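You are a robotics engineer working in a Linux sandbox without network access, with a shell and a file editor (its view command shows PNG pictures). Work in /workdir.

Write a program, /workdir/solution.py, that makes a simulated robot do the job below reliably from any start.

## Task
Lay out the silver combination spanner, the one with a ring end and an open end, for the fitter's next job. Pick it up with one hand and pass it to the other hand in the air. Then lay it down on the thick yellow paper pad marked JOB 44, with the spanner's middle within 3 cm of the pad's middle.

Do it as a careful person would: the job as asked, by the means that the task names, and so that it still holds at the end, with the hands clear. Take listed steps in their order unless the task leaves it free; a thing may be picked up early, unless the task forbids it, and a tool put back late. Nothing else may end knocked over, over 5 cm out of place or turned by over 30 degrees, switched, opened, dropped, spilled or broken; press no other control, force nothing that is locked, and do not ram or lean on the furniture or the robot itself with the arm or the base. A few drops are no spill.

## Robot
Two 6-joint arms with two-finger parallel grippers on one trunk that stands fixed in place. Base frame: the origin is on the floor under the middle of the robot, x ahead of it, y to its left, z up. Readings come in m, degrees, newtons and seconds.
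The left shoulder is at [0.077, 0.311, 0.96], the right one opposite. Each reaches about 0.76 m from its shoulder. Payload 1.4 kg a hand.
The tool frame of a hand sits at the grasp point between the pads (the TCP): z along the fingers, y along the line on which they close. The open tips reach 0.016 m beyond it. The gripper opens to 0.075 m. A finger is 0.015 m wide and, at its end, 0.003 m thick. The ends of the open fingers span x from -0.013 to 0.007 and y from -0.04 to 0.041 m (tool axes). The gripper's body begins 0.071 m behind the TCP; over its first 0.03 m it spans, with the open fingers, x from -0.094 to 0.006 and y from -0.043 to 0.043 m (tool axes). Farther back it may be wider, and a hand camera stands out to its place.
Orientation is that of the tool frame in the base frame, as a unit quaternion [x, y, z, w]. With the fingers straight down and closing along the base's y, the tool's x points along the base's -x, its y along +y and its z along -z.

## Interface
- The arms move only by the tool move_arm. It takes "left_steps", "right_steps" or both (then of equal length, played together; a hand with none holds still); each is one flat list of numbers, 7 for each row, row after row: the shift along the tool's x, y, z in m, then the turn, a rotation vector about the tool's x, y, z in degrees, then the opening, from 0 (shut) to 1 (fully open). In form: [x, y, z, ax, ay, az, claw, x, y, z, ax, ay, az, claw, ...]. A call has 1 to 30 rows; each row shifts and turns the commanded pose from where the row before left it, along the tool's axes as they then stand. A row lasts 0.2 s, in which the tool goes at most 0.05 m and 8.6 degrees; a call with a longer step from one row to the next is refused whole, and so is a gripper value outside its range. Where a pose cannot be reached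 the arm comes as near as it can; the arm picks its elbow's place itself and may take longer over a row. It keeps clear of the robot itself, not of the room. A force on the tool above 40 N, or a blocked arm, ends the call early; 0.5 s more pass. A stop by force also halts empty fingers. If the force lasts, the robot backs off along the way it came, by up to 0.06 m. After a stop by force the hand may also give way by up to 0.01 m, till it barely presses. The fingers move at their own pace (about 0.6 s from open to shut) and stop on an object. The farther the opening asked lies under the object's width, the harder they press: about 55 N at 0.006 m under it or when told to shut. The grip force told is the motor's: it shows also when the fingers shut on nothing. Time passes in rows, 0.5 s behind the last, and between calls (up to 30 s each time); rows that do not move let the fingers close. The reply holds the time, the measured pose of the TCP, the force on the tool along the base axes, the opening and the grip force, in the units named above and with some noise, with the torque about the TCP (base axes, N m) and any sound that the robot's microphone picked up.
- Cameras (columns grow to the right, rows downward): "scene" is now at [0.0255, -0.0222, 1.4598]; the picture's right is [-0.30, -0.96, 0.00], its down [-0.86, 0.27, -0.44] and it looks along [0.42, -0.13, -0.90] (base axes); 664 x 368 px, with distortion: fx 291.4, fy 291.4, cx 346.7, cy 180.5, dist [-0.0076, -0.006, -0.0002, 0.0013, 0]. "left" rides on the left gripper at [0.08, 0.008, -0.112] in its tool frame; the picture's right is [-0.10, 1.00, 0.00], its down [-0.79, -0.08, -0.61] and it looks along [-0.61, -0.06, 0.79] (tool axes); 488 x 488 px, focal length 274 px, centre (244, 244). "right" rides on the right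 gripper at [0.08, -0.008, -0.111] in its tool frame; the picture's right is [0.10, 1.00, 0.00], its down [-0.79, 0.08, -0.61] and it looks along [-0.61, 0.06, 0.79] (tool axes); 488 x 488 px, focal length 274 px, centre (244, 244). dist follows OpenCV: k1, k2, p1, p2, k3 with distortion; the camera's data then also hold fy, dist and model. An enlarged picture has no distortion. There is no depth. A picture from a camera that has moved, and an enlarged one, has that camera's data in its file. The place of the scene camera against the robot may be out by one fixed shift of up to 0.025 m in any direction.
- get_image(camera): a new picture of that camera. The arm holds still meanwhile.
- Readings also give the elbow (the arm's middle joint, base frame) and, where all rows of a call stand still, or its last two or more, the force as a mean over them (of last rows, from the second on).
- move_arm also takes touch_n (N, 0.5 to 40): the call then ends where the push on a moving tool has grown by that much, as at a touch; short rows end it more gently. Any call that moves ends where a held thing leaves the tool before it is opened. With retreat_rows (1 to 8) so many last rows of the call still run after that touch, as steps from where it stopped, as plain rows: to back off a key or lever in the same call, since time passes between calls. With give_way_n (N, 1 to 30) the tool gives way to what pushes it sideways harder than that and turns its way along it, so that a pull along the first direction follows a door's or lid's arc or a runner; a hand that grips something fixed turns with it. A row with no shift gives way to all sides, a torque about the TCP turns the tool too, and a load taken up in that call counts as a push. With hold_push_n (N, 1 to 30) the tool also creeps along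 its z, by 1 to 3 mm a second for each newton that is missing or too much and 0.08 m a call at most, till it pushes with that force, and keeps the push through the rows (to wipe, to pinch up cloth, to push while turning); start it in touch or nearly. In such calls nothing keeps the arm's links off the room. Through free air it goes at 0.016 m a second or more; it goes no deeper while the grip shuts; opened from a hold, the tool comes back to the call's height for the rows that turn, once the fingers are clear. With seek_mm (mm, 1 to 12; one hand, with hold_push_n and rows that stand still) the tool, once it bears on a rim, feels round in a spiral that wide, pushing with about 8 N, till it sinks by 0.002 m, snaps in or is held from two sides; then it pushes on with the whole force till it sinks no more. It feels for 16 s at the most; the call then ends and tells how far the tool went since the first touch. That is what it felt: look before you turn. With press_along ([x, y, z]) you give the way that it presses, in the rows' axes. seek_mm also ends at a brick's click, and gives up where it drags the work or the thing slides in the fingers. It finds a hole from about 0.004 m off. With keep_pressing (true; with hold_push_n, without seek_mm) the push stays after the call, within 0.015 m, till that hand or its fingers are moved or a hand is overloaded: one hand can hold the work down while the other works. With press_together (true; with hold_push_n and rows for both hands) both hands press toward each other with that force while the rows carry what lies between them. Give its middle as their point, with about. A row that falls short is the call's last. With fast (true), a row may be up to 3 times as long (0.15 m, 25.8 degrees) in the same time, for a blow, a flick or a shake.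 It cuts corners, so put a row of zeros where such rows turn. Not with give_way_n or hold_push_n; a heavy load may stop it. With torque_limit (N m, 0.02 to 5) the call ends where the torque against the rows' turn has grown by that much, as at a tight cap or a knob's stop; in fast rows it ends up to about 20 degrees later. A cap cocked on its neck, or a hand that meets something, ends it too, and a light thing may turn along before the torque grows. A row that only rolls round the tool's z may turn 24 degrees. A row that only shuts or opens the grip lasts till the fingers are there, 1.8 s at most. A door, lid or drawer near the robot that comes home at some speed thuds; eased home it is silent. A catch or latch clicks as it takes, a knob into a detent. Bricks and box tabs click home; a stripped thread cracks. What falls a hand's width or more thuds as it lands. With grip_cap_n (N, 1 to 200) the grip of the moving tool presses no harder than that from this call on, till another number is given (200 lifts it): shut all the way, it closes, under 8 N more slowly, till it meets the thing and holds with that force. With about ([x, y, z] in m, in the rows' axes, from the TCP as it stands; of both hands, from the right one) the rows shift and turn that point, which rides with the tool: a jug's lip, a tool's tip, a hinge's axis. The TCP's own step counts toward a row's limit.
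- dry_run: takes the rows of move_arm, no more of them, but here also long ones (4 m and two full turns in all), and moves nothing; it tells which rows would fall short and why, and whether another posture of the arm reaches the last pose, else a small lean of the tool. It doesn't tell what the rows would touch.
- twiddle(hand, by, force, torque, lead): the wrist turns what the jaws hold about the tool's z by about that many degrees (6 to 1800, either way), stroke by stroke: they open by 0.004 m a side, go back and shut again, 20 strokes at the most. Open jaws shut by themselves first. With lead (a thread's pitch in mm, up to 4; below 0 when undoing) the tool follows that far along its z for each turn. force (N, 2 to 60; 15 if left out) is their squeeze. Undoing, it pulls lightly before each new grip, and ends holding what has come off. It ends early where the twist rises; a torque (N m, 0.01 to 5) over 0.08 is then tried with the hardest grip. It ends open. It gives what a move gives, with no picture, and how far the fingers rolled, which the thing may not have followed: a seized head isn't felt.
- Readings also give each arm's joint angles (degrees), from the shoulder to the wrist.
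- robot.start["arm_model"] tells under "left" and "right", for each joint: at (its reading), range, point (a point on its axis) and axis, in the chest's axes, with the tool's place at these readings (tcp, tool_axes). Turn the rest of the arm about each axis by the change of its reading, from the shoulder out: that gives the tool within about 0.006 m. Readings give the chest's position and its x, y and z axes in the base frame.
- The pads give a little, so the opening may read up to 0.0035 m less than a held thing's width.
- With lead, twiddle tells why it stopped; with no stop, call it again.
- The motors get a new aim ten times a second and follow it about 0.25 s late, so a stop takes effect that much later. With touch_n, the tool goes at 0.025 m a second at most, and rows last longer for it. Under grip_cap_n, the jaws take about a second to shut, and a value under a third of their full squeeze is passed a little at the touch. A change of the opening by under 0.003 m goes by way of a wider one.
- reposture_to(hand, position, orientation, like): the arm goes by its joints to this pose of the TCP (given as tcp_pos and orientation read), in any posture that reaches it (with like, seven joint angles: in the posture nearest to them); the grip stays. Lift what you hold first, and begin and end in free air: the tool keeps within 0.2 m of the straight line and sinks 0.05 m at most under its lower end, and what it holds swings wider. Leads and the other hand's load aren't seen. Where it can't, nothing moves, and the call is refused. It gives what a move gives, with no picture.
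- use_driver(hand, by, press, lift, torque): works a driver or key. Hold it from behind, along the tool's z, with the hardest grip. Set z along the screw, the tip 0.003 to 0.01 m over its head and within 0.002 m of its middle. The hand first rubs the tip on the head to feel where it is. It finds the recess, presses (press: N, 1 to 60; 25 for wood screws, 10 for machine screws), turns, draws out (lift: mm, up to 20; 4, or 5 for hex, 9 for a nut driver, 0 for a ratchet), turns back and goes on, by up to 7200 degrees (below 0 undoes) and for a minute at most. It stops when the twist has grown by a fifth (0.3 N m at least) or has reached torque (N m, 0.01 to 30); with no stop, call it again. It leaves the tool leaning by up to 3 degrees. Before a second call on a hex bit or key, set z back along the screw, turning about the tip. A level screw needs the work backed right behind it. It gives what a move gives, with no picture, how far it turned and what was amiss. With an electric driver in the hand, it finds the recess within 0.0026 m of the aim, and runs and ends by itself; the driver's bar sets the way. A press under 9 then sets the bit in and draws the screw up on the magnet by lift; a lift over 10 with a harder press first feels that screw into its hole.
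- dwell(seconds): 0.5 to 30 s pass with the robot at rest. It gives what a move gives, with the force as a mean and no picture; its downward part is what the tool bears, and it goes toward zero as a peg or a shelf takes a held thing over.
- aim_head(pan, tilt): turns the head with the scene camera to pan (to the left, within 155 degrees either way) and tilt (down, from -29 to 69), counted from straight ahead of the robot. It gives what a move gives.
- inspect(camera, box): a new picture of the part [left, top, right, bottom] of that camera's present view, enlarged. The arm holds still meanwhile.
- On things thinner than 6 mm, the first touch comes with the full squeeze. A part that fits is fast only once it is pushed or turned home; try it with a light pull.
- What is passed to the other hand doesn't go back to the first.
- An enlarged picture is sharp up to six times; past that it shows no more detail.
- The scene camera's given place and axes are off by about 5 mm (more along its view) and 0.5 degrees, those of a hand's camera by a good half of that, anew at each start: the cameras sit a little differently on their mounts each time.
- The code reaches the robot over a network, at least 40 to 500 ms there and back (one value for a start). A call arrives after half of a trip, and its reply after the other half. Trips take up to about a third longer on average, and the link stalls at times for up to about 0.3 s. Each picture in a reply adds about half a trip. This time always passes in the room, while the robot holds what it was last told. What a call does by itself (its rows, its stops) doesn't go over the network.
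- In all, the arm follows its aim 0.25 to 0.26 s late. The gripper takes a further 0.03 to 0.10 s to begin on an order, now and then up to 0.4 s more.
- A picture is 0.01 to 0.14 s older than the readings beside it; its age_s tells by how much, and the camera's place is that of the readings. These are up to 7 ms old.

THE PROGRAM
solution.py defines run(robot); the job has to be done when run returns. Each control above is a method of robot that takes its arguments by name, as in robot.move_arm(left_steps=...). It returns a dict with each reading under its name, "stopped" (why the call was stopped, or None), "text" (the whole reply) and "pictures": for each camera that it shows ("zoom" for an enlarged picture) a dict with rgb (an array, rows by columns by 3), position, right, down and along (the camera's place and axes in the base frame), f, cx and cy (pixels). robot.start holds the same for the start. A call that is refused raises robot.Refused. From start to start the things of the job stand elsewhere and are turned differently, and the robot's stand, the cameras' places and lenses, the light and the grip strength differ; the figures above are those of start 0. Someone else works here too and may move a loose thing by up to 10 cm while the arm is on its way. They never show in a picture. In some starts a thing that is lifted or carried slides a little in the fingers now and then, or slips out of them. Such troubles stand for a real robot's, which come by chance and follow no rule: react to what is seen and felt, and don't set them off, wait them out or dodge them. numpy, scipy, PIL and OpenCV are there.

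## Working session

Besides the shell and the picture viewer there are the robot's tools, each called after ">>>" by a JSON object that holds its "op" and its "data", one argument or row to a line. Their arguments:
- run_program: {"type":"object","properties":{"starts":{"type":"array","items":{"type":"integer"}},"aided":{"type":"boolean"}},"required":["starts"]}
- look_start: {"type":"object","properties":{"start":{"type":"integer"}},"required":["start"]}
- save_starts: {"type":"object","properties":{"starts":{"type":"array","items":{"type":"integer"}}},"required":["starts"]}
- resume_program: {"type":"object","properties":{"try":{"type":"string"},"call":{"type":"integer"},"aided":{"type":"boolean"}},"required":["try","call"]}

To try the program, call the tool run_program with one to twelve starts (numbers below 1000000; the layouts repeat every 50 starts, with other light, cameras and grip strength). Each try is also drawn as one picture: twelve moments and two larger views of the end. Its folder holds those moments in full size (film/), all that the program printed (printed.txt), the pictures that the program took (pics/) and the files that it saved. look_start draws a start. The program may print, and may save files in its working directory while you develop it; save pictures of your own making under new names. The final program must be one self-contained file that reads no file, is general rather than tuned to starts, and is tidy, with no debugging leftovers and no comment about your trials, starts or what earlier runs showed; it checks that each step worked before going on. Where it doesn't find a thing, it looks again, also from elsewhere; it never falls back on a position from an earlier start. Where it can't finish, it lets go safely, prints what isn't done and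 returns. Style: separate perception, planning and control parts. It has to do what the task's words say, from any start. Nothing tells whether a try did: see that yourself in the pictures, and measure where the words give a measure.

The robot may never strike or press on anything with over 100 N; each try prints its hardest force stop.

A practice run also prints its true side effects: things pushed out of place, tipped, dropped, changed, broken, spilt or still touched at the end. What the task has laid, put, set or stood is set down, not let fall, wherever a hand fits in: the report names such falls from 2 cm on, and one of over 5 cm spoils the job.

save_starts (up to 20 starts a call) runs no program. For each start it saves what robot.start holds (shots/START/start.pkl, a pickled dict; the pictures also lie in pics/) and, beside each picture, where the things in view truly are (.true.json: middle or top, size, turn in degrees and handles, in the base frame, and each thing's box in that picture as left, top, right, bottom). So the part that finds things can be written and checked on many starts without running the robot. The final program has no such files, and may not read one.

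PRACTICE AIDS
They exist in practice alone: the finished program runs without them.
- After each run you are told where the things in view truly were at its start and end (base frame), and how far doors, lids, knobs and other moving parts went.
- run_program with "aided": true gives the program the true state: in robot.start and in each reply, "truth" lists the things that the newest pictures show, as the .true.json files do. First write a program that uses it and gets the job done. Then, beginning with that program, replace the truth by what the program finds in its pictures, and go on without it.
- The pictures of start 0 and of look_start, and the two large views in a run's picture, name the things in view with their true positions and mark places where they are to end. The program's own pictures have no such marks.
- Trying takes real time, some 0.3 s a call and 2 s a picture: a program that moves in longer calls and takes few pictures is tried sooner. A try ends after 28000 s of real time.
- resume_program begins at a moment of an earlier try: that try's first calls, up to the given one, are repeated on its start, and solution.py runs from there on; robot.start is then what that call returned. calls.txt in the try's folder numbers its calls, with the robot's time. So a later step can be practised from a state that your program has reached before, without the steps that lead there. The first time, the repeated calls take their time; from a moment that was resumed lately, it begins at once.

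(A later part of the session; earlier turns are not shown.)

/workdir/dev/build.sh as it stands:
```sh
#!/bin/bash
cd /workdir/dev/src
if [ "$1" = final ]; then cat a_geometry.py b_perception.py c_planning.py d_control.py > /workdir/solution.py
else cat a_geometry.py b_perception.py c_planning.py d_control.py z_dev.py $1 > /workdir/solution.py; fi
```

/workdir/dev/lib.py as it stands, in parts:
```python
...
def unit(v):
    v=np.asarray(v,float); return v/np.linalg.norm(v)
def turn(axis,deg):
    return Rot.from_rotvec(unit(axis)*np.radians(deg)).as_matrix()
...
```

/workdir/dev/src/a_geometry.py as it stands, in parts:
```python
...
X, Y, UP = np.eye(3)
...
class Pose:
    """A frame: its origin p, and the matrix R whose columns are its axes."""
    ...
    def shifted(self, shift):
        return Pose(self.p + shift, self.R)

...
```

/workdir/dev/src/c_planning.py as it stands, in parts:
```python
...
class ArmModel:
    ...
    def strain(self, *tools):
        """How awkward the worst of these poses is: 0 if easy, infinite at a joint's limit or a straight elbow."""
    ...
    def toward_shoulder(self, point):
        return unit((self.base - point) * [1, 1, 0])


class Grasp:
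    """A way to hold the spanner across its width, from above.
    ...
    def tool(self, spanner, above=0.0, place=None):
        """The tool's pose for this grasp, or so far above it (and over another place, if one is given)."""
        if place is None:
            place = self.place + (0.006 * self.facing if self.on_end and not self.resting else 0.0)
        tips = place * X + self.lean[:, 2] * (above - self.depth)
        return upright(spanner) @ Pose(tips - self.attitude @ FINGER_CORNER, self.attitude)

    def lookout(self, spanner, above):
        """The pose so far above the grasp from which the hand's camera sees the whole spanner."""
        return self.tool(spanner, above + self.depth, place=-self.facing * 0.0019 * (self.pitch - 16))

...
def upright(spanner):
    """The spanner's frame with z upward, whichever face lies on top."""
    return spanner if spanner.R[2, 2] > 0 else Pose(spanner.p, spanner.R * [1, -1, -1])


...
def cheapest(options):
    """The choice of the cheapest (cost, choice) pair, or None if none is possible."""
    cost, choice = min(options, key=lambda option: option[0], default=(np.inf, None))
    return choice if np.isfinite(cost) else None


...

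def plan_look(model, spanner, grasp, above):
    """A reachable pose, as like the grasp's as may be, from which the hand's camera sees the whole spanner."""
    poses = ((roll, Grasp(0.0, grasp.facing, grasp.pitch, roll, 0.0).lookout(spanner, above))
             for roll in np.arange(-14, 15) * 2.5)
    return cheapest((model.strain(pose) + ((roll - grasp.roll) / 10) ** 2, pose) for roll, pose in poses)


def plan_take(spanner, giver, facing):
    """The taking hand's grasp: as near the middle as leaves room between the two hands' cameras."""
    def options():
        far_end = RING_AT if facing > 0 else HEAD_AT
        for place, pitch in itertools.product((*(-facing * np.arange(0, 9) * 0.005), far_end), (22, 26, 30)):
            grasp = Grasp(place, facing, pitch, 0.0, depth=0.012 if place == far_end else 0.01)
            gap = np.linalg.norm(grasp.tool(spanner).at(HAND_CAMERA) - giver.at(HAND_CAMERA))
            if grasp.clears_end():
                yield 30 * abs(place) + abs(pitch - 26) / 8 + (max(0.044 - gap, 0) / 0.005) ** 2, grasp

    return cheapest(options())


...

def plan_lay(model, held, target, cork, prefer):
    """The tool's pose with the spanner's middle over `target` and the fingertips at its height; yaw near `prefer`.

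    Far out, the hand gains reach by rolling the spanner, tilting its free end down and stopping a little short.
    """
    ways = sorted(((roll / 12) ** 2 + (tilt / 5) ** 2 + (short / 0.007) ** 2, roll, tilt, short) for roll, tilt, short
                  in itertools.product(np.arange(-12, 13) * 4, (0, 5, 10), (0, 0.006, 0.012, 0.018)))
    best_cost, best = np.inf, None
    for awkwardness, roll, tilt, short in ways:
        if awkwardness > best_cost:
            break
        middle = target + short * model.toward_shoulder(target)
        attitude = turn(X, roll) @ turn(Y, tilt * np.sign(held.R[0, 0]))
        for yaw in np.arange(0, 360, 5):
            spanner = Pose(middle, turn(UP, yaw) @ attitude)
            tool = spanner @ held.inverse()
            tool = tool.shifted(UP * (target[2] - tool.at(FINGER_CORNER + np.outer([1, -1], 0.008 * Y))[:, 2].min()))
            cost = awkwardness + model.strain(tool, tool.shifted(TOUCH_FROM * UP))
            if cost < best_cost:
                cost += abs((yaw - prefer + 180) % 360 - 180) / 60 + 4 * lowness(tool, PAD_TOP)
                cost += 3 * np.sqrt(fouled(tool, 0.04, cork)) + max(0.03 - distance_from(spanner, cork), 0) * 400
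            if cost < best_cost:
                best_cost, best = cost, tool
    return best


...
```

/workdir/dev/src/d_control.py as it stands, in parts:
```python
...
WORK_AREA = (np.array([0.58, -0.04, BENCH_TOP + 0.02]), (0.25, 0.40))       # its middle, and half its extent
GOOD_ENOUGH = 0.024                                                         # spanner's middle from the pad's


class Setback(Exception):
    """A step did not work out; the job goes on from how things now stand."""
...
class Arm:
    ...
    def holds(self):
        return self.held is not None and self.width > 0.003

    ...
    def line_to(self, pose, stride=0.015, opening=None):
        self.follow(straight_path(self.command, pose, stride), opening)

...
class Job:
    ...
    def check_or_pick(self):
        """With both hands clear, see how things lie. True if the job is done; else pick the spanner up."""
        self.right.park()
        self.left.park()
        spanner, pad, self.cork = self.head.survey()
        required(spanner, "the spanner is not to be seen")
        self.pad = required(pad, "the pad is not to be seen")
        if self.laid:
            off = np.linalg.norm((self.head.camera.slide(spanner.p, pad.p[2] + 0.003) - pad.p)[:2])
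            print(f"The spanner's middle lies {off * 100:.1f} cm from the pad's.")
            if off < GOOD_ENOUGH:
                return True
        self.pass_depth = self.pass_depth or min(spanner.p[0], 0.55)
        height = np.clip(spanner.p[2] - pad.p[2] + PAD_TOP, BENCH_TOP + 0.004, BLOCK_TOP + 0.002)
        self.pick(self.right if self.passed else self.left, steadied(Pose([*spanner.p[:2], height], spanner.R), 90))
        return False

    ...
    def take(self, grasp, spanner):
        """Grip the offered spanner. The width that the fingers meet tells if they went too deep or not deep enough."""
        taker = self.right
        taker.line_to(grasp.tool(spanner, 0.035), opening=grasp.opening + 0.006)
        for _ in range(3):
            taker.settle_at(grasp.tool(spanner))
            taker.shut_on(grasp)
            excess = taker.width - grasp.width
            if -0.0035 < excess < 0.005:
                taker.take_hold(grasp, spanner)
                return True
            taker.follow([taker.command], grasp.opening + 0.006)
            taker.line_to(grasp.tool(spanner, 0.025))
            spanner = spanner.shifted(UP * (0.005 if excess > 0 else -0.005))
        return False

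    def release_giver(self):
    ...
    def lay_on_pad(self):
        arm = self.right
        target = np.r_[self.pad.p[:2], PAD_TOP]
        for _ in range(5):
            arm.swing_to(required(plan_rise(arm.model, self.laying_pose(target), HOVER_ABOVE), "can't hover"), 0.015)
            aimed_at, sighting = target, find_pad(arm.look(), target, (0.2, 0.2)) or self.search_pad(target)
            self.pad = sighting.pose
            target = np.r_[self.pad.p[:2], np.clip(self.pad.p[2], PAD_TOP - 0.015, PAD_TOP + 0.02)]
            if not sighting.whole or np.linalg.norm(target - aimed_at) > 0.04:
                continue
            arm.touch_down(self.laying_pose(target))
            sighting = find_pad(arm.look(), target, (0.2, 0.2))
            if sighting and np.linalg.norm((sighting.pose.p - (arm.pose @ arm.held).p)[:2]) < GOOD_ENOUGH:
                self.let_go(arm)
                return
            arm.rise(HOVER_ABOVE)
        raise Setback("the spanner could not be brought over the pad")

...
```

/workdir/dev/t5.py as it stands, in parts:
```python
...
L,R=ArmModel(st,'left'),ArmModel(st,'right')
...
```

View /workdir/dev/v.png

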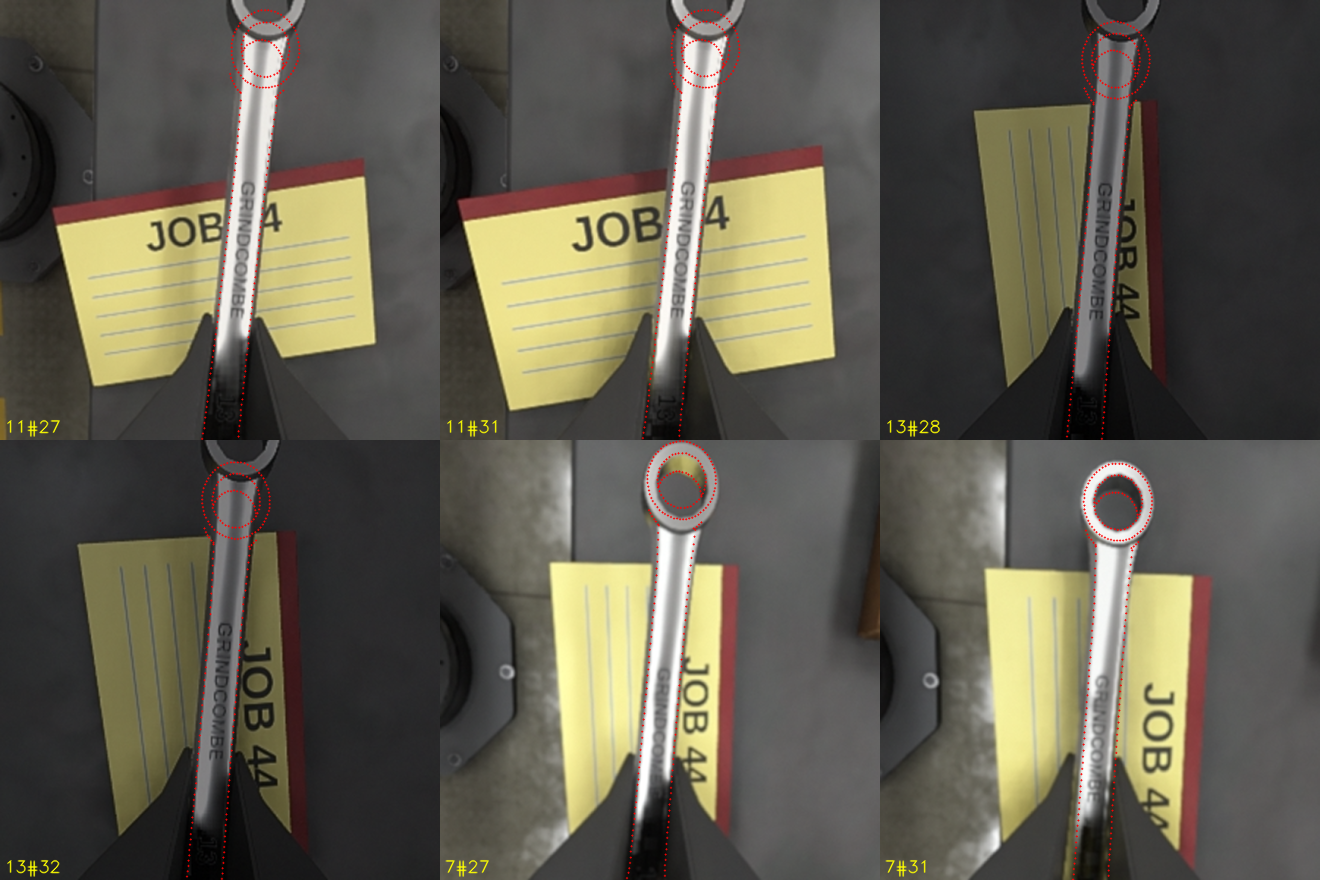

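```bash
cd /workdir/dev; python3 - <<'E'
p='src/c_planning.py'; s=open(p).read()
s=s.replace('''def plan_lay(model''','''def landing(spanner):
    """Where the spanner's middle comes to rest when it is let go: if rolled, it tips over its lower edge."""
    face = upright(spanner).R[:, 2]
    return spanner.p - 0.022 * (face @ spanner.R[:, 1] * 0 + 1) * face * [1, 1, 0]


def plan_lay(model''',1).replace("0.022 * (face @ spanner.R[:, 1] * 0 + 1) * face * [1, 1, 0]","0.022 * unit(np.cross(UP, spanner.R[:, 0])) * (upright(spanner).R[:, 2] @ unit(np.cross(UP, spanner.R[:, 0])))")
a=s.index('def landing'); b=s.index('def plan_lay')
s=s[:a]+'''def landing(spanner):
    """Where the spanner's middle comes to rest when it is let go: if rolled, it slides off the lower finger."""
    across = unit(np.cross(UP, spanner.R[:, 0]))
    return spanner.p - 0.022 * across * (upright(spanner).R[:, 2] @ across)


'''+s[b:]
s=s.replace('''            spanner = Pose(middle, turn(UP, yaw) @ attitude)
''','''            spanner = Pose(middle, turn(UP, yaw) @ attitude)
            spanner = spanner.shifted(middle - landing(spanner))
''')
s=s.replace("with the spanner's middle over `target` and the fingertips at its height","from which the spanner lands on `target`, with the fingertips at that height")
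a=s.index('def plan_look'); b=s.index('def plan_take')
s=s[:a]+'''def plan_look(model, spanner, grasp, above):
    """A reachable pose, as like the grasp's as may be, from which the hand's camera sees the whole spanner."""
    def options():
        for roll, inward in itertools.product(np.arange(-14, 15) * 2.5, (0, 0.02, 0.04, 0.06)):
            pose = Grasp(0.0, grasp.facing, grasp.pitch, roll, 0.0).lookout(spanner, above)
            pose = pose.shifted(inward * model.toward_shoulder(pose.p))
            yield model.strain(pose) + ((roll - grasp.roll) / 10) ** 2 + inward / 0.015, pose

    return cheapest(options())


'''+s[b:]
open(p,'w').write(s)
p='src/d_control.py'; s=open(p).read()
s=s.replace('''GOOD_ENOUGH = 0.024                                                         # spanner's middle from the pad's
''','''AIMED_WITHIN, ACCEPTED_WITHIN = 0.021, 0.027                                # spanner's middle from the pad's
''')
s=s.replace("off < GOOD_ENOUGH","off < ACCEPTED_WITHIN").replace("(sighting.pose.p - (arm.pose @ arm.held).p)[:2]) < GOOD_ENOUGH","(sighting.pose.p - landing(arm.pose @ arm.held))[:2]) < AIMED_WITHIN")
s=s.replace('''            excess = taker.width - grasp.width
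''','''            excess = taker.width - grasp.width
''')
s=s.replace('''            taker.line_to(grasp.tool(spanner, 0.025))
''','''            taker.line_to(grasp.tool(spanner, 0.025))
            if not self.left.holds():
                raise Setback("the spanner slipped out of the left hand")
''')
open(p,'w').write(s)
E
python3 t5.py | tail -11; ./build.sh
```

```text
[0.42, -0.29] [ 0.42  -0.29   0.778] -90 -0.0 [-17.  42. 103.  42.  65.  72.] [0.   0.   0.05] 0.806 0.0s
[0.42, 0] [0.42  0.    0.778] -80 -0.0 [ 26.  47.  94.  31.  65. 108.] [0.   0.   0.05] 0.806 0.0s
[0.55, -0.15] [ 0.55  -0.15   0.778] -90 -0.0 [ 4. 63. 63. 53. 64. 94.] [0.   0.   0.05] 0.806 0.0s
[0.7, -0.29] [ 0.695 -0.287  0.78 ] -115 16.0 [ -8.  78.  34.  45.  70. 107.] [-0.005 -0.     0.05 ] 0.795 0.3s
[0.7, 0] [ 0.683 -0.002  0.781] -95 32.0 [ 19.  80.  36.  25.  78. 111.] [-0.005 -0.002  0.05 ] 0.782 1.5s
[0.671, -0.022] [ 0.662 -0.021  0.78 ] -95 24.0 [ 17.  77.  39.  32.  75. 111.] [0.   0.   0.05] 0.789 0.5s
[0.74, -0.05] [ 0.726 -0.047  0.781] -103 40.0 [ 17.  82.  33.  20.  87. 110.] [-0.005 -0.002  0.05 ] 0.783 2.1s
[0.74, 0] [ 0.715 -0.002  0.781] -103 40.0 [ 21.  85.  26.  24.  90. 113.] [-0.009 -0.004  0.05 ] 0.783 2.5s
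[0.78, -0.2] [ 0.761 -0.195  0.781] -113 40.0 [  4.  81.  35.  19.  85. 108.] [-0.005 -0.001  0.05 ] 0.783 2.0s
[0.65, 0.08] [0.635 0.077 0.781] -90 28.0 [ 27.  81.  32.  31.  79. 114.] [-0.008 -0.005  0.05 ] 0.785 1.2s
[0.4, -0.38] [ 0.4   -0.38   0.778] -90 -0.0 [-30.  47.  95.  52.  68.  57.] [0.   0.   0.05] 0.806 0.0s
```

>>> {"op": "run_program", "data": {
  "starts": [14,15,16,17,18,19,20,21],
  "aided": true
}}

```text
start 14: the program ran to its end; ended at 98 s after 40 calls; force stops 0; side effects: none; picture: runs/013_start14/film.png
truly, at the start (base frame, m): spanner middle [0.58, 0.1, 0.792], turned -90.0 degrees; job card pad middle [0.621, -0.053, 0.764], turned -132.0 degrees; sanding block middle [0.58, 0.1, 0.775], turned -90.0 degrees
truly, at the end (base frame, m): spanner middle [0.63, -0.054, 0.771], turned -105.0 degrees; job card pad middle [0.618, -0.051, 0.764], turned -132.0 degrees; sponge middle [0.5, 0.72, 0.776]; nut driver middle [0.634, 0.38, 0.775], turned -90.0 degrees
truly, parts that move: gauge slider slides from 0 (shut) to 98 (open) mm: 0 at the start, 0 to 0 on the way, 0 at the end
The spanner's middle lies 1.2 cm from the pad's.
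Done: the spanner was passed from the left hand to the right and lies on the pad.

start 15: the program ran to its end; ended at 91 s after 41 calls; force stops 0; side effects: none; picture: runs/013_start15/film.png
truly, at the start (base frame, m): spanner middle [0.58, 0.15, 0.792], turned -90.0 degrees; job card pad middle [0.497, -0.037, 0.764], turned 178.0 degrees; nut driver middle [0.55, 0.473, 0.775], turned -90.0 degrees; sponge middle [0.5, 0.77, 0.776]; sanding block middle [0.58, 0.15, 0.775], turned -90.0 degrees
truly, at the end (base frame, m): spanner middle [0.546, -0.073, 0.77], turned -91.0 degrees; job card pad middle [0.549, -0.075, 0.764], turned 178.0 degrees; nut driver middle [0.55, 0.473, 0.775], turned -90.0 degrees; sponge middle [0.5, 0.77, 0.776]
truly, parts that move: gauge slider slides from 0 (shut) to 98 (open) mm: 0 at the start, 0 to 0 on the way, 0 at the end
The spanner's middle lies 0.5 cm from the pad's.
Done: the spanner was passed from the left hand to the right and lies on the pad.

start 16: the program ran to its end; ended at 87 s after 36 calls; force stops 0; side effects: none; picture: runs/013_start16/film.png
truly, at the start (base frame, m): spanner middle [0.58, 0.15, 0.792], turned -90.0 degrees; job card pad middle [0.537, -0.04, 0.764], turned -12.0 degrees; sanding block middle [0.58, 0.15, 0.775], turned -90.0 degrees; nut driver middle [0.55, 0.382, 0.775], turned -90.0 degrees
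truly, at the end (base frame, m): spanner middle [0.534, -0.042, 0.77], turned -89.0 degrees; job card pad middle [0.534, -0.039, 0.764], turned -13.0 degrees; nut driver middle [0.55, 0.382, 0.775], turned -90.0 degrees; sponge middle [0.5, 0.77, 0.776]
truly, parts that move: gauge slider slides from 0 (shut) to 98 (open) mm: 0 at the start, 0 to 0 on the way, 0 at the end; parts scale tare button slides from 0 (shut) to 2 (open) mm: -0 at the start, -0 to -0 on the way, -0 at the end
The spanner's middle lies 0.3 cm from the pad's.
Done: the spanner was passed from the left hand to the right and lies on the pad.

start 17: the program ran to its end; ended at 84 s after 37 calls; force stops 0; side effects: none; picture: runs/013_start17/film.png
truly, at the start (base frame, m): spanner middle [0.63, 0.1, 0.792], turned -90.0 degrees; job card pad middle [0.613, -0.153, 0.764], turned -100.0 degrees; sanding block middle [0.63, 0.1, 0.775], turned -90.0 degrees; nut driver middle [0.529, 0.38, 0.775], turned -90.0 degrees
truly, at the end (base frame, m): spanner middle [0.621, -0.152, 0.771], turned -101.0 degrees; job card pad middle [0.613, -0.153, 0.764], turned -100.0 degrees; nut driver middle [0.529, 0.38, 0.775], turned -90.0 degrees; sponge middle [0.55, 0.72, 0.776]
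truly, parts that move: gauge slider slides from 0 (shut) to 98 (open) mm: 0 at the start, 0 to 0 on the way, 0 at the end; parts scale tare button slides from 0 (shut) to 2 (open) mm: -0 at the start, -0 to -0 on the way, -0 at the end
The spanner's middle lies 0.6 cm from the pad's.
Done: the spanner was passed from the left hand to the right and lies on the pad.

start 18: the program ran to its end; ended at 97 s after 40 calls; force stops 0; side effects: none; picture: runs/013_start18/film.png
truly, at the start (base frame, m): spanner middle [0.58, 0.05, 0.792], turned -90.0 degrees; job card pad middle [0.669, -0.084, 0.764], turned 161.0 degrees; sanding block middle [0.58, 0.05, 0.775], turned -90.0 degrees; nut driver middle [0.622, 0.33, 0.775], turned -90.0 degrees
truly, at the end (base frame, m): spanner middle [0.67, -0.081, 0.77], turned -99.0 degrees; job card pad middle [0.665, -0.081, 0.764], turned 162.0 degrees; sponge middle [0.5, 0.67, 0.776]; nut driver middle [0.622, 0.33, 0.775], turned -90.0 degrees
truly, parts that move: gauge slider slides from 0 (shut) to 98 (open) mm: 0 at the start, 0 to 0 on the way, 0 at the end; other half of the number four blank turns from 0 (shut) to 90 (open) degrees: -0 at the start, -0 to -0 on the way, -0 at the end; other half of the number five blank turns from 0 (shut) to 90 (open) degrees: -0 at the start, -0 to -0 on the way, -0 at the end
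The spanner's middle lies 0.3 cm from the pad's.
Done: the spanner was passed from the left hand to the right and lies on the pad.

start 19: the program ran to its end; ended at 83 s after 37 calls; force stops 0; side effects: none; picture: runs/013_start19/film.png
truly, at the start (base frame, m): spanner middle [0.63, 0.1, 0.792], turned -90.0 degrees; job card pad middle [0.696, -0.196, 0.764], turned -90.0 degrees; nut driver middle [0.6, 0.412, 0.775], turned -90.0 degrees; sponge middle [0.55, 0.72, 0.776]
truly, at the end (base frame, m): spanner middle [0.694, -0.195, 0.772], turned -111.0 degrees; job card pad middle [0.693, -0.194, 0.764], turned -90.0 degrees; nut driver middle [0.6, 0.412, 0.775], turned -90.0 degrees; sponge middle [0.55, 0.72, 0.776]
truly, parts that move: gauge slider slides from 0 (shut) to 98 (open) mm: 0 at the start, 0 to 0 on the way, 0 at the end; parts scale tare button slides from 0 (shut) to 2 (open) mm: -0 at the start, -0 to -0 on the way, -0 at the end
The spanner's middle lies 0.2 cm from the pad's.
Done: the spanner was passed from the left hand to the right and lies on the pad.

start 20: the program ran to its end; ended at 85 s after 36 calls; force stops 0; side effects: none; picture: runs/013_start20/film.png
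truly, at the start (base frame, m): spanner middle [0.58, 0.05, 0.792], turned -90.0 degrees; job card pad middle [0.558, -0.268, 0.764], turned 44.0 degrees; nut driver middle [0.55, 0.262, 0.775], turned -90.0 degrees; sponge middle [0.5, 0.67, 0.776]; sanding block middle [0.58, 0.05, 0.775], turned -90.0 degrees
truly, at the end (base frame, m): spanner middle [0.565, -0.267, 0.77], turned -92.0 degrees; job card pad middle [0.558, -0.268, 0.764], turned 44.0 degrees; sponge middle [0.5, 0.67, 0.776]; nut driver middle [0.55, 0.262, 0.775], turned -90.0 degrees
truly, parts that move: gauge slider slides from 0 (shut) to 98 (open) mm: 0 at the start, 0 to 0 on the way, 0 at the end
The spanner's middle lies 0.5 cm from the pad's.
Done: the spanner was passed from the left hand to the right and lies on the pad.

start 21: the program ran to its end; ended at 92 s after 36 calls; force stops 0; side effects: none; picture: runs/013_start21/film.png
truly, at the start (base frame, m): spanner middle [0.58, 0.1, 0.792], turned -90.0 degrees; job card pad middle [0.502, -0.021, 0.764], turned 15.0 degrees; sanding block middle [0.58, 0.1, 0.775], turned -90.0 degrees; nut driver middle [0.597, 0.38, 0.775], turned -90.0 degrees
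truly, at the end (base frame, m): spanner middle [0.509, -0.017, 0.77], turned -81.0 degrees; job card pad middle [0.502, -0.021, 0.764], turned 15.0 degrees; nut driver middle [0.597, 0.38, 0.775], turned -90.0 degrees; sponge middle [0.5, 0.72, 0.776]
truly, parts that move: gauge slider slides from 0 (shut) to 98 (open) mm: 0 at the start, 0 to 0 on the way, 0 at the end
The spanner's middle lies 0.8 cm from the pad's.
Done: the spanner was passed from the left hand to the right and lies on the pad.
```

>>> {"op": "run_program", "data": {
  "starts": [22,23,24,25,26,27,28,29]
}}

```text
start 22: the program ran to its end; ended at 102 s after 37 calls; force stops 0; side effects: none; picture: runs/014_start22/film.png
truly, at the start (base frame, m): spanner middle [0.53, 0.15, 0.792], turned -90.0 degrees; job card pad middle [0.569, -0.002, 0.764], turned 33.0 degrees; sanding block middle [0.53, 0.15, 0.775], turned -90.0 degrees; nut driver middle [0.462, 0.43, 0.775], turned -90.0 degrees; angle bracket middle [0.718, 0.17, 0.787], turned -87.0 degrees; channel bracket middle [0.72, 0.31, 0.775], turned -93.0 degrees
truly, at the end (base frame, m): spanner middle [0.564, -0.015, 0.77], turned 149.0 degrees; job card pad middle [0.569, -0.002, 0.764], turned 33.0 degrees; nut driver middle [0.462, 0.43, 0.775], turned -90.0 degrees; sponge middle [0.45, 0.77, 0.776]; microfibre cloth middle [0.507, -0.742, 0.763]; sanding block middle [0.53, 0.15, 0.775], turned -90.0 degrees
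truly, parts that move: gauge slider slides from 0 (shut) to 98 (open) mm: 0 at the start, 0 to 0 on the way, 0 at the end; parts scale tare button slides from 0 (shut) to 2 (open) mm: -0 at the start, -0 to -0 on the way, -0 at the end
The spanner's middle lies 1.2 cm from the pad's.
Done: the spanner was passed from the left hand to the right and lies on the pad.

start 23: the program ran to its end; ended at 92 s after 37 calls; force stops 0; side effects: none; picture: runs/014_start23/film.png
truly, at the start (base frame, m): spanner middle [0.58, 0.1, 0.792], turned -90.0 degrees; job card pad middle [0.514, -0.248, 0.764], turned -70.0 degrees; sponge middle [0.5, 0.72, 0.776]; nut driver middle [0.55, 0.288, 0.775], turned -90.0 degrees; sanding block middle [0.58, 0.1, 0.775], turned -90.0 degrees; wire brush middle [0.645, 0.8, 0.78], turned -88.0 degrees
truly, at the end (base frame, m): spanner middle [0.52, -0.25, 0.772], turned -93.0 degrees; job card pad middle [0.514, -0.248, 0.764], turned -70.0 degrees; nut driver middle [0.55, 0.288, 0.775], turned -90.0 degrees; sponge middle [0.5, 0.72, 0.776]
truly, parts that move: gauge slider slides from 0 (shut) to 98 (open) mm: 0 at the start, 0 to 0 on the way, 0 at the end; parts scale tare button slides from 0 (shut) to 2 (open) mm: -0 at the start, -0 to -0 on the way, -0 at the end; bend key slides from 0 (shut) to 5 (open) mm: -0 at the start, -0 to -0 on the way, -0 at the end
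The spanner's middle lies 0.7 cm from the pad's.
Done: the spanner was passed from the left hand to the right and lies on the pad.

start 24: the program ran to its end; ended at 90 s after 40 calls; force stops 0; side effects: none; picture: runs/014_start24/film.png
truly, at the start (base frame, m): spanner middle [0.63, 0.1, 0.792], turned -90.0 degrees; job card pad middle [0.527, -0.21, 0.764], turned -144.0 degrees; nut driver middle [0.516, 0.38, 0.775], turned -90.0 degrees; sponge middle [0.55, 0.72, 0.776]
truly, at the end (base frame, m): spanner middle [0.533, -0.209, 0.77], turned -92.0 degrees; job card pad middle [0.535, -0.209, 0.764], turned -144.0 degrees; nut driver middle [0.516, 0.38, 0.775], turned -90.0 degrees; sponge middle [0.55, 0.72, 0.776]
truly, parts that move: gauge slider slides from 0 (shut) to 98 (open) mm: 0 at the start, 0 to 0 on the way, 0 at the end
The spanner's middle lies 0.3 cm from the pad's.
Done: the spanner was passed from the left hand to the right and lies on the pad.

start 25: the program ran to its end; ended at 90 s after 36 calls; force stops 0; side effects: none; picture: runs/014_start25/film.png
truly, at the start (base frame, m): spanner middle [0.63, 0.1, 0.792], turned -90.0 degrees; job card pad middle [0.676, -0.187, 0.764], turned -172.0 degrees; sponge middle [0.55, 0.72, 0.776]; nut driver middle [0.665, 0.38, 0.775], turned -90.0 degrees; sanding block middle [0.63, 0.1, 0.775], turned -90.0 degrees
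truly, at the end (base frame, m): spanner middle [0.679, -0.184, 0.77], turned -106.0 degrees; job card pad middle [0.675, -0.183, 0.764], turned -172.0 degrees; sponge middle [0.55, 0.72, 0.776]
truly, parts that move: gauge slider slides from 0 (shut) to 98 (open) mm: 0 at the start, 0 to 0 on the way, 0 at the end; parts scale tare button slides from 0 (shut) to 2 (open) mm: -0 at the start, -0 to -0 on the way, -0 at the end
The spanner's middle lies 0.3 cm from the pad's.
Done: the spanner was passed from the left hand to the right and lies on the pad.

start 26: the program ran to its end; ended at 458 s after 178 calls; force stops 0; side effects: none; picture: runs/014_start26/film.png
truly, at the start (base frame, m): spanner middle [0.58, 0.15, 0.792], turned -90.0 degrees; job card pad middle [0.648, -0.086, 0.764], turned 41.0 degrees; sanding block middle [0.58, 0.15, 0.775], turned -90.0 degrees; sponge middle [0.5, 0.77, 0.776]
truly, at the end (base frame, m): spanner middle [0.548, -0.016, 0.764], turned -88.0 degrees; job card pad middle [0.648, -0.086, 0.764], turned 41.0 degrees; sponge middle [0.5, 0.77, 0.776]; nut driver middle [0.661, 0.43, 0.775], turned -90.0 degrees
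truly, parts that move: gauge slider slides from 0 (shut) to 98 (open) mm: 0 at the start, 0 to 0 on the way, 0 at the end
Setback: the left arm's move ended early: stopped in row 14 (left hand): the held thing left the tool; the commanded pose is now the measured one.
Setback: the left arm's move ended early: stopped in row 8 (left hand): the held thing left the tool; the commanded pose is now the measured one.
Setback: the right hand's camera doesn't show the spanner.
Setback: the right hand's camera doesn't show the spanner.
Setback: the right hand's camera doesn't show the spanner.
Setback: the right hand's camera doesn't show the spanner.
Setback: the right hand's camera doesn't show the spanner.
Setback: the right hand's camera doesn't show the spanner.
Setback: the right hand's camera doesn't show the spanner.
Setback: the right hand's camera doesn't show the spanner.
Setback: the right hand's camera doesn't show the spanner.
Setback: the right hand's camera doesn't show the spanner.
Setback: the right hand's camera doesn't show the spanner.
Setback: the right hand's camera doesn't show the spanner.
Setback: the right hand's camera doesn't show the spanner.
Setback: the right hand's camera doesn't show the spanner.
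Setback: the right hand's camera doesn't show the spanner.
Setback: the right hand's camera doesn't show the spanner.
Setback: the right hand's camera doesn't show the spanner.
Setback: the right hand's camera doesn't show the spanner.
Setback: the right hand's camera doesn't show the spanner.
Setback: the right hand's camera doesn't show the spanner.
Setback: the right hand's camera doesn't show the spanner.
Setback: the right hand's camera doesn't show the spanner.
Setback: the right hand's camera doesn't show the spanner.
Setback: the right hand's camera doesn't show the spanner.
Setback: the right hand's camera doesn't show the spanner.
Setback: the right hand's camera doesn't show the spanner.
Not done: the spanner has not been passed to the other hand, nor laid on the pad.

start 27: the program ran to its end; ended at 99 s after 41 calls; force stops 0; side effects: none; picture: runs/014_start27/film.png
truly, at the start (base frame, m): spanner middle [0.63, 0.15, 0.792], turned -90.0 degrees; job card pad middle [0.63, -0.102, 0.764], turned 90.0 degrees; sanding block middle [0.63, 0.15, 0.775], turned -90.0 degrees
truly, at the end (base frame, m): spanner middle [0.634, -0.095, 0.77], turned -99.0 degrees; job card pad middle [0.628, -0.099, 0.764], turned 90.0 degrees
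truly, parts that move: gauge slider slides from 0 (shut) to 98 (open) mm: 0 at the start, 0 to 0 on the way, 0 at the end; parts scale tare button slides from 0 (shut) to 2 (open) mm: -0 at the start, -0 to -0 on the way, -0 at the end
The spanner's middle lies 0.5 cm from the pad's.
Done: the spanner was passed from the left hand to the right and lies on the pad.

start 28: the program ran to its end; ended at 102 s after 46 calls; force stops 0; side effects: none; picture: runs/014_start28/film.png
truly, at the start (base frame, m): spanner middle [0.63, 0.15, 0.792], turned -90.0 degrees; job card pad middle [0.656, -0.051, 0.764], turned -23.0 degrees; sponge middle [0.55, 0.77, 0.776]; nut driver middle [0.69, 0.43, 0.775], turned -90.0 degrees
truly, at the end (base frame, m): spanner middle [0.655, -0.051, 0.77], turned -94.0 degrees; job card pad middle [0.656, -0.051, 0.764], turned -23.0 degrees
truly, parts that move: gauge slider slides from 0 (shut) to 98 (open) mm: 0 at the start, 0 to 0 on the way, 0 at the end
The spanner's middle lies 0.3 cm from the pad's.
Done: the spanner was passed from the left hand to the right and lies on the pad.

start 29: the program ran to its end; ended at 370 s after 85 calls; force stops 0; side effects: none; picture: runs/014_start29/film.png
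truly, at the start (base frame, m): spanner middle [0.58, 0.05, 0.792], turned -90.0 degrees; job card pad middle [0.548, -0.292, 0.764], turned 33.0 degrees; nut driver middle [0.474, 0.33, 0.775], turned -90.0 degrees; sponge middle [0.5, 0.67, 0.776]; sanding block middle [0.58, 0.05, 0.775], turned -90.0 degrees; wire brush middle [0.645, 0.75, 0.78], turned -88.0 degrees; degreaser bottle middle [0.52, 0.86, 0.872], turned -70.0 degrees; splayed bracket middle [0.768, 0.48, 0.779], turned -95.0 degrees
truly, at the end (base frame, m): spanner middle [0.522, -0.003, 0.764], turned -80.0 degrees; job card pad middle [0.548, -0.292, 0.764], turned 33.0 degrees; nut driver middle [0.474, 0.33, 0.775], turned -90.0 degrees; sponge middle [0.5, 0.67, 0.776]
truly, parts that move: gauge slider slides from 0 (shut) to 98 (open) mm: 0 at the start, 0 to 0 on the way, 0 at the end
Setback: the left arm's move ended early: stopped in row 9 (left hand): the held thing left the tool; the commanded pose is now the measured one.
Setback: the left fingers shut to 0 mm, not on the spanner.
Setback: the left hand can't reach the spanner.
Setback: the left hand can't reach the spanner.
Setback: the left hand can't reach the spanner.
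Setback: the left hand can't reach the spanner.
Setback: the left hand can't reach the spanner.
Setback: the left hand can't reach the spanner.
Setback: the left hand can't reach the spanner.
Setback: the left hand can't reach the spanner.
Setback: the left hand can't reach the spanner.
Setback: the left hand can't reach the spanner.
Setback: the left hand can't reach the spanner.
Setback: the left hand can't reach the spanner.
Setback: the left hand can't reach the spanner.
Setback: the left hand can't reach the spanner.
Setback: the left hand can't reach the spanner.
Setback: the left hand can't reach the spanner.
Setback: the left hand can't reach the spanner.
Setback: the left hand can't reach the spanner.
Setback: the left hand can't reach the spanner.
Setback: the left hand can't reach the spanner.
Setback: the left hand can't reach the spanner.
Setback: the left hand can't reach the spanner.
Setback: the left hand can't reach the spanner.
Setback: the left hand can't reach the spanner.
Setback: the left hand can't reach the spanner.
Setback: the left hand can't reach the spanner.
Setback: the left hand can't reach the spanner.
Not done: the spanner has not been passed to the other hand, nor laid on the pad.
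```

```bash
cd /workdir; echo == 26; sed -n 1,85p runs/014_start26/out.txt | cut -c1-200; echo == 29; sed -n 1,60p runs/014_start29/out.txt | cut -c1-200
```

```text
== 26
#1 t3.2 right rows13 [ 0.272 -0.452  0.979] w0.0749 F [ 3. -0.  1.] [-31.   5.   0.  99.  75.  90. -30.]  
#2 aim_head {'pan': 0, 'tilt': 52}
#3 get_image {'camera': 'scene'}
#4 inspect {'camera': 'scene', 'box': [210, 101, 506, 265]}
    find_pad [ 0.646 -0.074  0.774] y41.5 t1.0 up1.00 whole1 shown f1.00 l1.00 r1.00 t1.00 sup f1.00 l1.00 r1.00 t1.00 (0.9s)
#5 inspect {'camera': 'scene', 'box': [227, 145, 355, 215]}
    find_spanner [0.575 0.163 0.801] y-87.6 t-4.0 up1.00 whole1 shown h1.00 r1.00 s1.00 sup h0.83 r0.94 s0.76 (0.9s)
    plan_pick place -0.077 f1 p26 r0.0 rest0 (0.1s)
#6 t19.1 left rows18 [0.569 0.188 0.896] w0.0753 F [-11.   0.  -1.] [ 0. 56.  0. 48. 71. 65. 93.]  
#7 get_image {'camera': 'left'}
    find_spanner [0.577 0.142 0.793] y-90.6 t-3.0 up1.00 whole1 shown h1.00 r1.00 s1.00 sup h0.85 r0.91 s1.00 (1.8s)
    plan_pick place -0.077 f1 p26 r2.5 rest0 (0.1s)
#8 t22.5 left rows6 [0.576 0.216 0.833] w0.0411 F [-1. -1.  1.] [-3. 66.  0. 45. 68. 64. 86.]  
#9 get_image {'camera': 'left'}
    track_spanner [0.579 0.145 0.793] y-90.8 t-0.0 up1.00 (0.3s)
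#10 t24.1 left rows3 [0.578 0.218 0.818] w0.0411 F [-3. -1.  0.] [-3. 67.  0. 45. 66. 64. 86.]  
#11 t25.4 left rows4 [0.579 0.221 0.797] w0.0411 F [-2. -2.  1.] [-4. 70.  0. 44. 65. 64. 85.]  
#12 t27.6 left rows7 [0.581 0.221 0.797] w0.0184 F [-0.  0.  1.] [-4. 70.  0. 44. 65. 64. 85.]  
#13 t29.1 left rows5 [0.575 0.221 0.82 ] w0.0184 F [ 1. -1. -3.] [-4. 70.  0. 40. 72. 64. 85.]  
    plan_take place 0.010 f-1 p26 r0.0 rest0 (0.0s)
    plan_offer [ 0.535 -0.04   0.835] y-90.0 t0.0 up1.00 (0.1s)
#14 t32.9 left rows14 [0.535 0.037 0.832] w0.0000 F [0. 1. 0.] [ 18.  56.   0.  64.  50.  66. 109.] stopped in row 14 (left hand): the held thing left the tool; the commanded pose is now the measured 
>>> Setback: the left arm's move ended early: stopped in row 14 (left hand): the held thing left the tool; the commanded pose is now the measured one.
#15 t34.0 left rows2 [0.535 0.037 0.832] w0.0150 F [-0. -0.  0.] [ 18.  56.   0.  64.  50.  66. 109.]  
#16 t35.6 left rows5 [0.533 0.038 0.86 ] w0.0150 F [-0.  0. -2.] [ 18.  54.   0.  60.  56.  66. 109.]  
#17 t40.1 left rows20 [0.273 0.47  0.978] w0.0751 F [3. 1. 1.] [-34.   8.   0.  97.  76.  90. -34.]  
#18 inspect {'camera': 'scene', 'box': [210, 101, 506, 265]}
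    find_pad [ 0.646 -0.074  0.774] y41.5 t1.0 up1.00 whole1 shown f1.00 l1.00 r1.00 t1.00 sup f1.00 l1.00 r1.00 t1.00 (0.8s)
#19 inspect {'camera': 'scene', 'box': [272, 157, 404, 230]}
    find_spanner [0.539 0.02  0.78 ] y-84.7 t-6.2 up0.99 whole1 shown h1.00 r1.00 s1.00 sup h0.76 r0.88 s0.72 (0.7s)
    plan_pick place -0.030 f1 p26 r0.0 rest1 (0.1s)
#20 t54.2 left rows19 [0.538 0.047 0.879] w0.0751 F [-7.  2.  0.] [ 17.  54.   0.  57.  61.  65. 114.]  
#21 get_image {'camera': 'left'}
    find_spanner [0.548 0.002 0.765] y-88.4 t-3.2 up1.00 whole1 shown h1.00 r1.00 s1.00 sup h0.88 r0.81 s1.00 (1.6s)
    plan_pick place -0.030 f1 p14 r0.0 rest1 (0.1s)
#22 t58.0 left rows7 [0.548 0.034 0.806] w0.0331 F [-8.  2.  0.] [ 21.  66.   0.  47.  62.  77. 113.]  
#23 get_image {'camera': 'left'}
    track_spanner [0.549 0.002 0.765] y-88.7 t-0.0 up1.00 (0.3s)
#24 t59.4 left rows2 [0.549 0.034 0.805] w0.0331 F [-6.  2.  0.] [ 21.  66.   0.  46.  62.  77. 113.]  
#25 t60.5 left rows3 [0.55  0.033 0.795] w0.0331 F [ 5. -1.  0.] [ 21.  68.   0.  45.  61.  77. 112.]  
#26 t62.1 left rows5 [0.55  0.033 0.777] w0.0331 F [3. 0. 5.] [ 21.  69.   0.  47.  58.  77. 112.]  
#27 t64.4 left rows7 [0.548 0.032 0.776] w0.0123 F [-9.  4.  4.] [ 21.  70.   0.  46.  59.  77. 112.]  
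#28 t67.0 left rows8 [0.544 0.036 0.826] w0.0000 F [ 0. -0.  0.] [ 21.  68.   0.  38.  71.  77. 112.] stopped in row 8 (left hand): the held thing left the tool; the commanded pose is now the measured
>>> Setback: the left arm's move ended early: stopped in row 8 (left hand): the held thing left the tool; the commanded pose is now the measured one.
#29 t68.1 left rows2 [0.544 0.036 0.826] w0.0152 F [ 1.  0. -2.] [ 21.  68.   0.  38.  71.  77. 112.]  
#30 t69.7 left rows5 [0.535 0.041 0.861] w0.0152 F [ 4. -2. -1.] [ 20.  64.   0.  38.  76.  77. 112.]  
#31 t74.2 left rows20 [0.273 0.469 0.98 ] w0.0748 F [4. 0. 1.] [-34.   8.   0.  96.  76.  90. -33.]  
#32 inspect {'camera': 'scene', 'box': [210, 101, 506, 265]}
    find_pad [ 0.646 -0.074  0.774] y41.5 t1.0 up1.00 whole1 shown f1.00 l1.00 r1.00 t1.00 sup f1.00 l1.00 r1.00 t1.00 (0.9s)
#33 inspect {'camera': 'scene', 'box': [270, 159, 403, 233]}
    find_spanner [0.53  0.026 0.779] y-85.8 t-6.2 up0.99 whole1 shown h1.00 r1.00 s1.00 sup h0.75 r0.91 s0.73 (0.9s)
    plan_pick place -0.040 f1 p20 r2.5 rest1 (0.1s)
#34 t89.5 left rows20 [0.532 0.038 0.878] w0.0748 F [-7.  3. -0.] [ 19.  56.   0.  51.  67.  71. 115.]  
#35 get_image {'camera': 'left'}
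    find_spanner [0.538 0.007 0.764] y-89.3 t-5.0 up1.00 whole1 shown h1.00 r1.00 s1.00 sup h0.85 r0.92 s1.00 (1.9s)
    plan_pick place -0.030 f1 p14 r0.0 rest1 (0.1s)
#36 t93.4 left rows6 [0.54  0.038 0.81 ] w0.0334 F [-2.  1.  1.] [ 20.  62.   0.  53.  59.  76. 112.]  
#37 get_image {'camera': 'left'}
    track_spanner [0.539 0.007 0.764] y-89.6 t-0.0 up1.00 (0.3s)
#38 t94.8 left rows2 [0.539 0.038 0.805] w0.0334 F [-7.  2.  0.] [ 20.  63.   0.  53.  59.  76. 112.]  
#39 t95.9 left rows3 [0.541 0.037 0.796] w0.0334 F [ 0. -0.  1.] [ 20.  64.   0.  52.  58.  77. 112.]  
#40 t97.5 left rows5 [0.542 0.037 0.777] w0.0337 F [2. 0. 4.] [ 20.  66.   0.  53.  56.  77. 112.]  
#41 t99.8 left rows7 [0.538 0.037 0.776] w0.0124 F [-7.  3.  4.] [ 20.  66.   0.  53.  56.  76. 111.]  
#42 t102.0 left rows8 [0.534 0.041 0.826] w0.0124 F [-2.  1. -4.] [ 20.  64.   0.  46.  68.  77. 111.]  
    plan_take place 0.000 f-1 p22 r0.0 rest0 (0.0s)
    plan_offer [ 0.55  -0.02   0.835] y-90.0 t0.0 up1.00 (0.1s)
#43 t103.5 left rows4 [0.547 0.011 0.848] w0.0124 F [-6.  3. -1.] [ 23.  64.   0.  41.  67.  78. 113.]  
    plan_take place 0.000 f-1 p22 r0.0 rest0 (0.0s)
#44 t107.4 right rows17 [ 0.48  -0.069  0.924] w0.0749 F [-5. -2. -1.] [ 17.  34.   0.  80.  56.  70. 108.]  
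#45 t109.2 right rows6 [ 0.544 -0.036  0.911] w0.0749 F [-9. -3. -2.] [ 19.  54.   0.  49.  65.  70. 110.]  
#46 get_image {'camera': 'right'}
    find_spanner None (1.6s)
>>> Setback: the right hand's camera doesn't show the spanner.
#47 t115.3 right rows19 [ 0.273 -0.452  0.98 ] w0.0749 F [ 4. -2.  2.] [-31.   6.   0.  99.  76.  90. -30.]  
    plan_take place 0.000 f-1 p22 r0.0 rest0 (0.0s)
    plan_offer [ 0.55  -0.02   0.835] y-90.0 t0.0 up1.00 (0.3s)
#48 t116.5 left rows2 [0.547 0.011 0.848] w0.0124 F [-5.  3. -1.] [ 23.  64.   0.  41.  67.  78. 113.]  
    plan_take place 0.000 f-1 p22 r0.0 rest0 (0.0s)
#49 t120.5 right rows17 [ 0.481 -0.069  0.924] w0.0749 F [ 1. -0.  2.] [ 17.  34.   0.  80.  56.  70. 109.]  
#50 t122.3 right rows6 [ 0.544 -0.035  0.912] w0.0749 F [-7. -2. -0.] [ 19.  53.   0.  50.  65.  70. 110.]  
#51 get_image {'camera': 'right'}
    find_spanner None (2.4s)
>>> Setback: the right hand's camera doesn't show the spanner.
#52 t129.2 right rows19 [ 0.273 -0.45   0.98 ] w0.0749 F [ 4. -2.  2.] [-30.   6.   0.  99.  76.  90. -30.]  
    plan_take place 0.000 f-1 p22 r0.0 rest0 (0.0s)
== 29
#1 t2.4 right rows9 [ 0.272 -0.451  0.979] w0.0750 F [ 3. -2.  1.] [-30.   5.   0.  99.  75.  90. -30.]  
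#2 t4.2 left rows5 [0.272 0.471 0.981] w0.0748 F [3. 1. 1.] [-34.   8.   0.  96.  76.  90. -34.]  
#3 aim_head {'pan': 0, 'tilt': 52}
#4 get_image {'camera': 'scene'}
#5 inspect {'camera': 'scene', 'box': [207, 98, 511, 266]}
    find_pad [ 0.555 -0.3    0.772] y33.6 t0.5 up1.00 whole1 shown f1.00 l1.00 r1.00 t1.00 sup f1.00 l1.00 r1.00 t1.00 (0.8s)
#6 inspect {'camera': 'scene', 'box': [266, 141, 397, 213]}
    find_spanner [0.587 0.042 0.794] y-87.4 t-2.6 up-1.00 whole1 shown h1.00 r1.00 s1.00 sup h0.69 r0.94 s0.89 (0.9s)
    plan_pick place -0.077 f1 p26 r0.0 rest0 (0.1s)
#7 t21.2 left rows19 [0.575 0.068 0.896] w0.0748 F [-8.  2. -1.] [ 14.  58.   0.  47.  63.  67. 108.]  
#8 get_image {'camera': 'left'}
    find_spanner [0.575 0.047 0.8  ] y-91.7 t-2.2 up1.00 whole1 shown h1.00 r1.00 s1.00 sup h0.89 r0.90 s1.00 (1.7s)
    plan_pick place -0.077 f1 p26 r2.5 rest0 (0.1s)
#9 t25.4 left rows7 [0.577 0.121 0.842] w0.0411 F [-2. -0.  0.] [ 8. 64.  0. 46. 64. 65. 97.]  
#10 get_image {'camera': 'left'}
    track_spanner [0.577 0.05  0.8  ] y-91.8 t-0.0 up1.00 (0.3s)
#11 t27.4 left rows3 [0.578 0.122 0.825] w0.0411 F [-2. -0.  2.] [ 7. 66.  0. 46. 62. 65. 96.]  
#12 t28.8 left rows4 [0.578 0.125 0.802] w0.0411 F [-6.  0.  1.] [ 7. 69.  0. 45. 61. 65. 96.]  
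#13 t31.9 left rows7 [0.581 0.125 0.802] w0.0182 F [-4. -0.  0.] [ 7. 70.  0. 45. 61. 64. 96.]  
#14 t33.4 left rows4 [0.574 0.126 0.817] w0.0182 F [14. -1. -3.] [ 7. 69.  0. 42. 66. 64. 96.]  
    plan_take place 0.010 f-1 p26 r0.0 rest0 (0.0s)
    plan_offer [ 0.52  -0.04   0.835] y-90.0 t0.0 up1.00 (0.1s)
#15 t36.4 left rows9 [0.519 0.037 0.83 ] w0.0002 F [-1.  0.  0.] [ 18.  53.   0.  71.  46.  66. 110.] stopped in row 9 (left hand): the held thing left the tool; the commanded pose is now the measured
>>> Setback: the left arm's move ended early: stopped in row 9 (left hand): the held thing left the tool; the commanded pose is now the measured one.
#16 t37.6 left rows2 [0.519 0.037 0.83 ] w0.0151 F [-1.  1. -1.] [ 18.  53.   0.  71.  46.  66. 110.]  
#17 t39.4 left rows5 [0.517 0.038 0.86 ] w0.0151 F [ 0. -0. -2.] [ 18.  51.   0.  68.  53.  66. 110.]  
#18 t43.9 left rows19 [0.273 0.47  0.98 ] w0.0748 F [4. 1. 1.] [-34.   8.   0.  96.  76.  90. -34.]  
#19 inspect {'camera': 'scene', 'box': [207, 98, 511, 266]}
    find_pad [ 0.555 -0.3    0.772] y33.6 t0.5 up1.00 whole1 shown f1.00 l1.00 r1.00 t1.00 sup f1.00 l1.00 r1.00 t1.00 (1.0s)
#20 inspect {'camera': 'scene', 'box': [281, 157, 418, 232]}
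    find_spanner [ 0.539 -0.011  0.773] y-86.9 t-6.0 up0.99 whole1 shown h1.00 r1.00 s1.00 sup h0.72 r0.83 s0.63 (0.7s)
    plan_pick place -0.077 f1 p20 r15.0 rest1 (0.1s)
#21 t59.1 left rows20 [0.518 0.022 0.873] w0.0748 F [-10.   4.   1.] [ 21.  60.   0.  45.  73.  69. 115.]  
#22 get_image {'camera': 'left'}
    find_spanner [ 0.534 -0.007  0.773] y-91.5 t-3.2 up1.00 whole1 shown h1.00 r1.00 s1.00 sup h0.86 r0.79 s1.00 (1.7s)
    plan_pick place -0.040 f1 p14 r5.0 rest1 (0.1s)
#23 t63.1 left rows6 [0.532 0.035 0.805] w0.0328 F [ 7. -2. -1.] [ 21.  58.   0.  63.  50.  78. 111.]  
#24 get_image {'camera': 'left'}
    track_spanner [ 0.534 -0.007  0.773] y-91.9 t-0.0 up1.00 (0.3s)
#25 t64.9 left rows2 [0.536 0.034 0.81 ] w0.0328 F [-7.  3.  0.] [ 21.  58.   0.  61.  51.  78. 110.]  
#26 t66.2 left rows3 [0.538 0.033 0.805] w0.0328 F [1. 0. 1.] [ 21.  58.   0.  62.  50.  78. 110.]  
#27 t67.8 left rows5 [0.549 0.026 0.801] w0.0328 F [-3.  2.  7.] [ 21.  59.   0.  62.  45.  78. 110.]  
#28 t70.3 left rows7 [0.542 0.032 0.779] w0.0000 F [-1.  1.  1.] [ 21.  61.   0.  62.  45.  78. 110.]  
>>> Setback: the left fingers shut to 0 mm, not on the spanner.
#29 t71.6 left rows2 [0.542 0.032 0.779] w0.0148 F [-0.  1.  2.] [ 21.  61.   0.  62.  45.  78. 110.]  
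#30 t74.3 left rows10 [0.533 0.036 0.86 ] w0.0148 F [-1. -0. -2.] [ 21.  56.   0.  54.  62.  78. 109.]  
#31 t79.0 left rows20 [0.273 0.468 0.98 ] w0.0746 F [3. 0. 0.] [-33.   8.   0.  96.  76.  90. -33.]  
#32 inspect {'camera': 'scene', 'box': [207, 98, 511, 266]}
    find_pad [ 0.555 -0.3    0.772] y33.6 t0.5 up1.00 whole1 shown f1.00 l1.00 r1.00 t1.00 sup f1.00 l1.00 r1.00 t1.00 (0.9s)
#33 inspect {'camera': 'scene', 'box': [280, 161, 418, 237]}
    find_spanner [ 0.519 -0.011  0.778] y-77.5 t-5.3 up1.00 whole1 shown h1.00 r1.00 s1.00 sup h0.73 r0.89 s0.75 (1.0s)
    plan_pick None (0.0s)
>>> Setback: the left hand can't reach the spanner.
#34 inspect {'camera': 'scene', 'box': [207, 98, 511, 266]}
    find_pad [ 0.555 -0.3    0.772] y33.6 t0.5 up1.00 whole1 shown f1.00 l1.00 r1.00 t1.00 sup f1.00 l1.00 r1.00 t1.00 (0.9s)
#35 inspect {'camera': 'scene', 'box': [280, 161, 418, 237]}
    find_spanner [ 0.519 -0.011  0.778] y-77.5 t-5.3 up1.00 whole1 shown h1.00 r1.00 s1.00 sup h0.73 r0.89 s0.76 (0.9s)
    plan_pick None (0.0s)
>>> Setback: the left hand can't reach the spanner.
#36 inspect {'camera': 'scene', 'box': [207, 98, 511, 266]}
```

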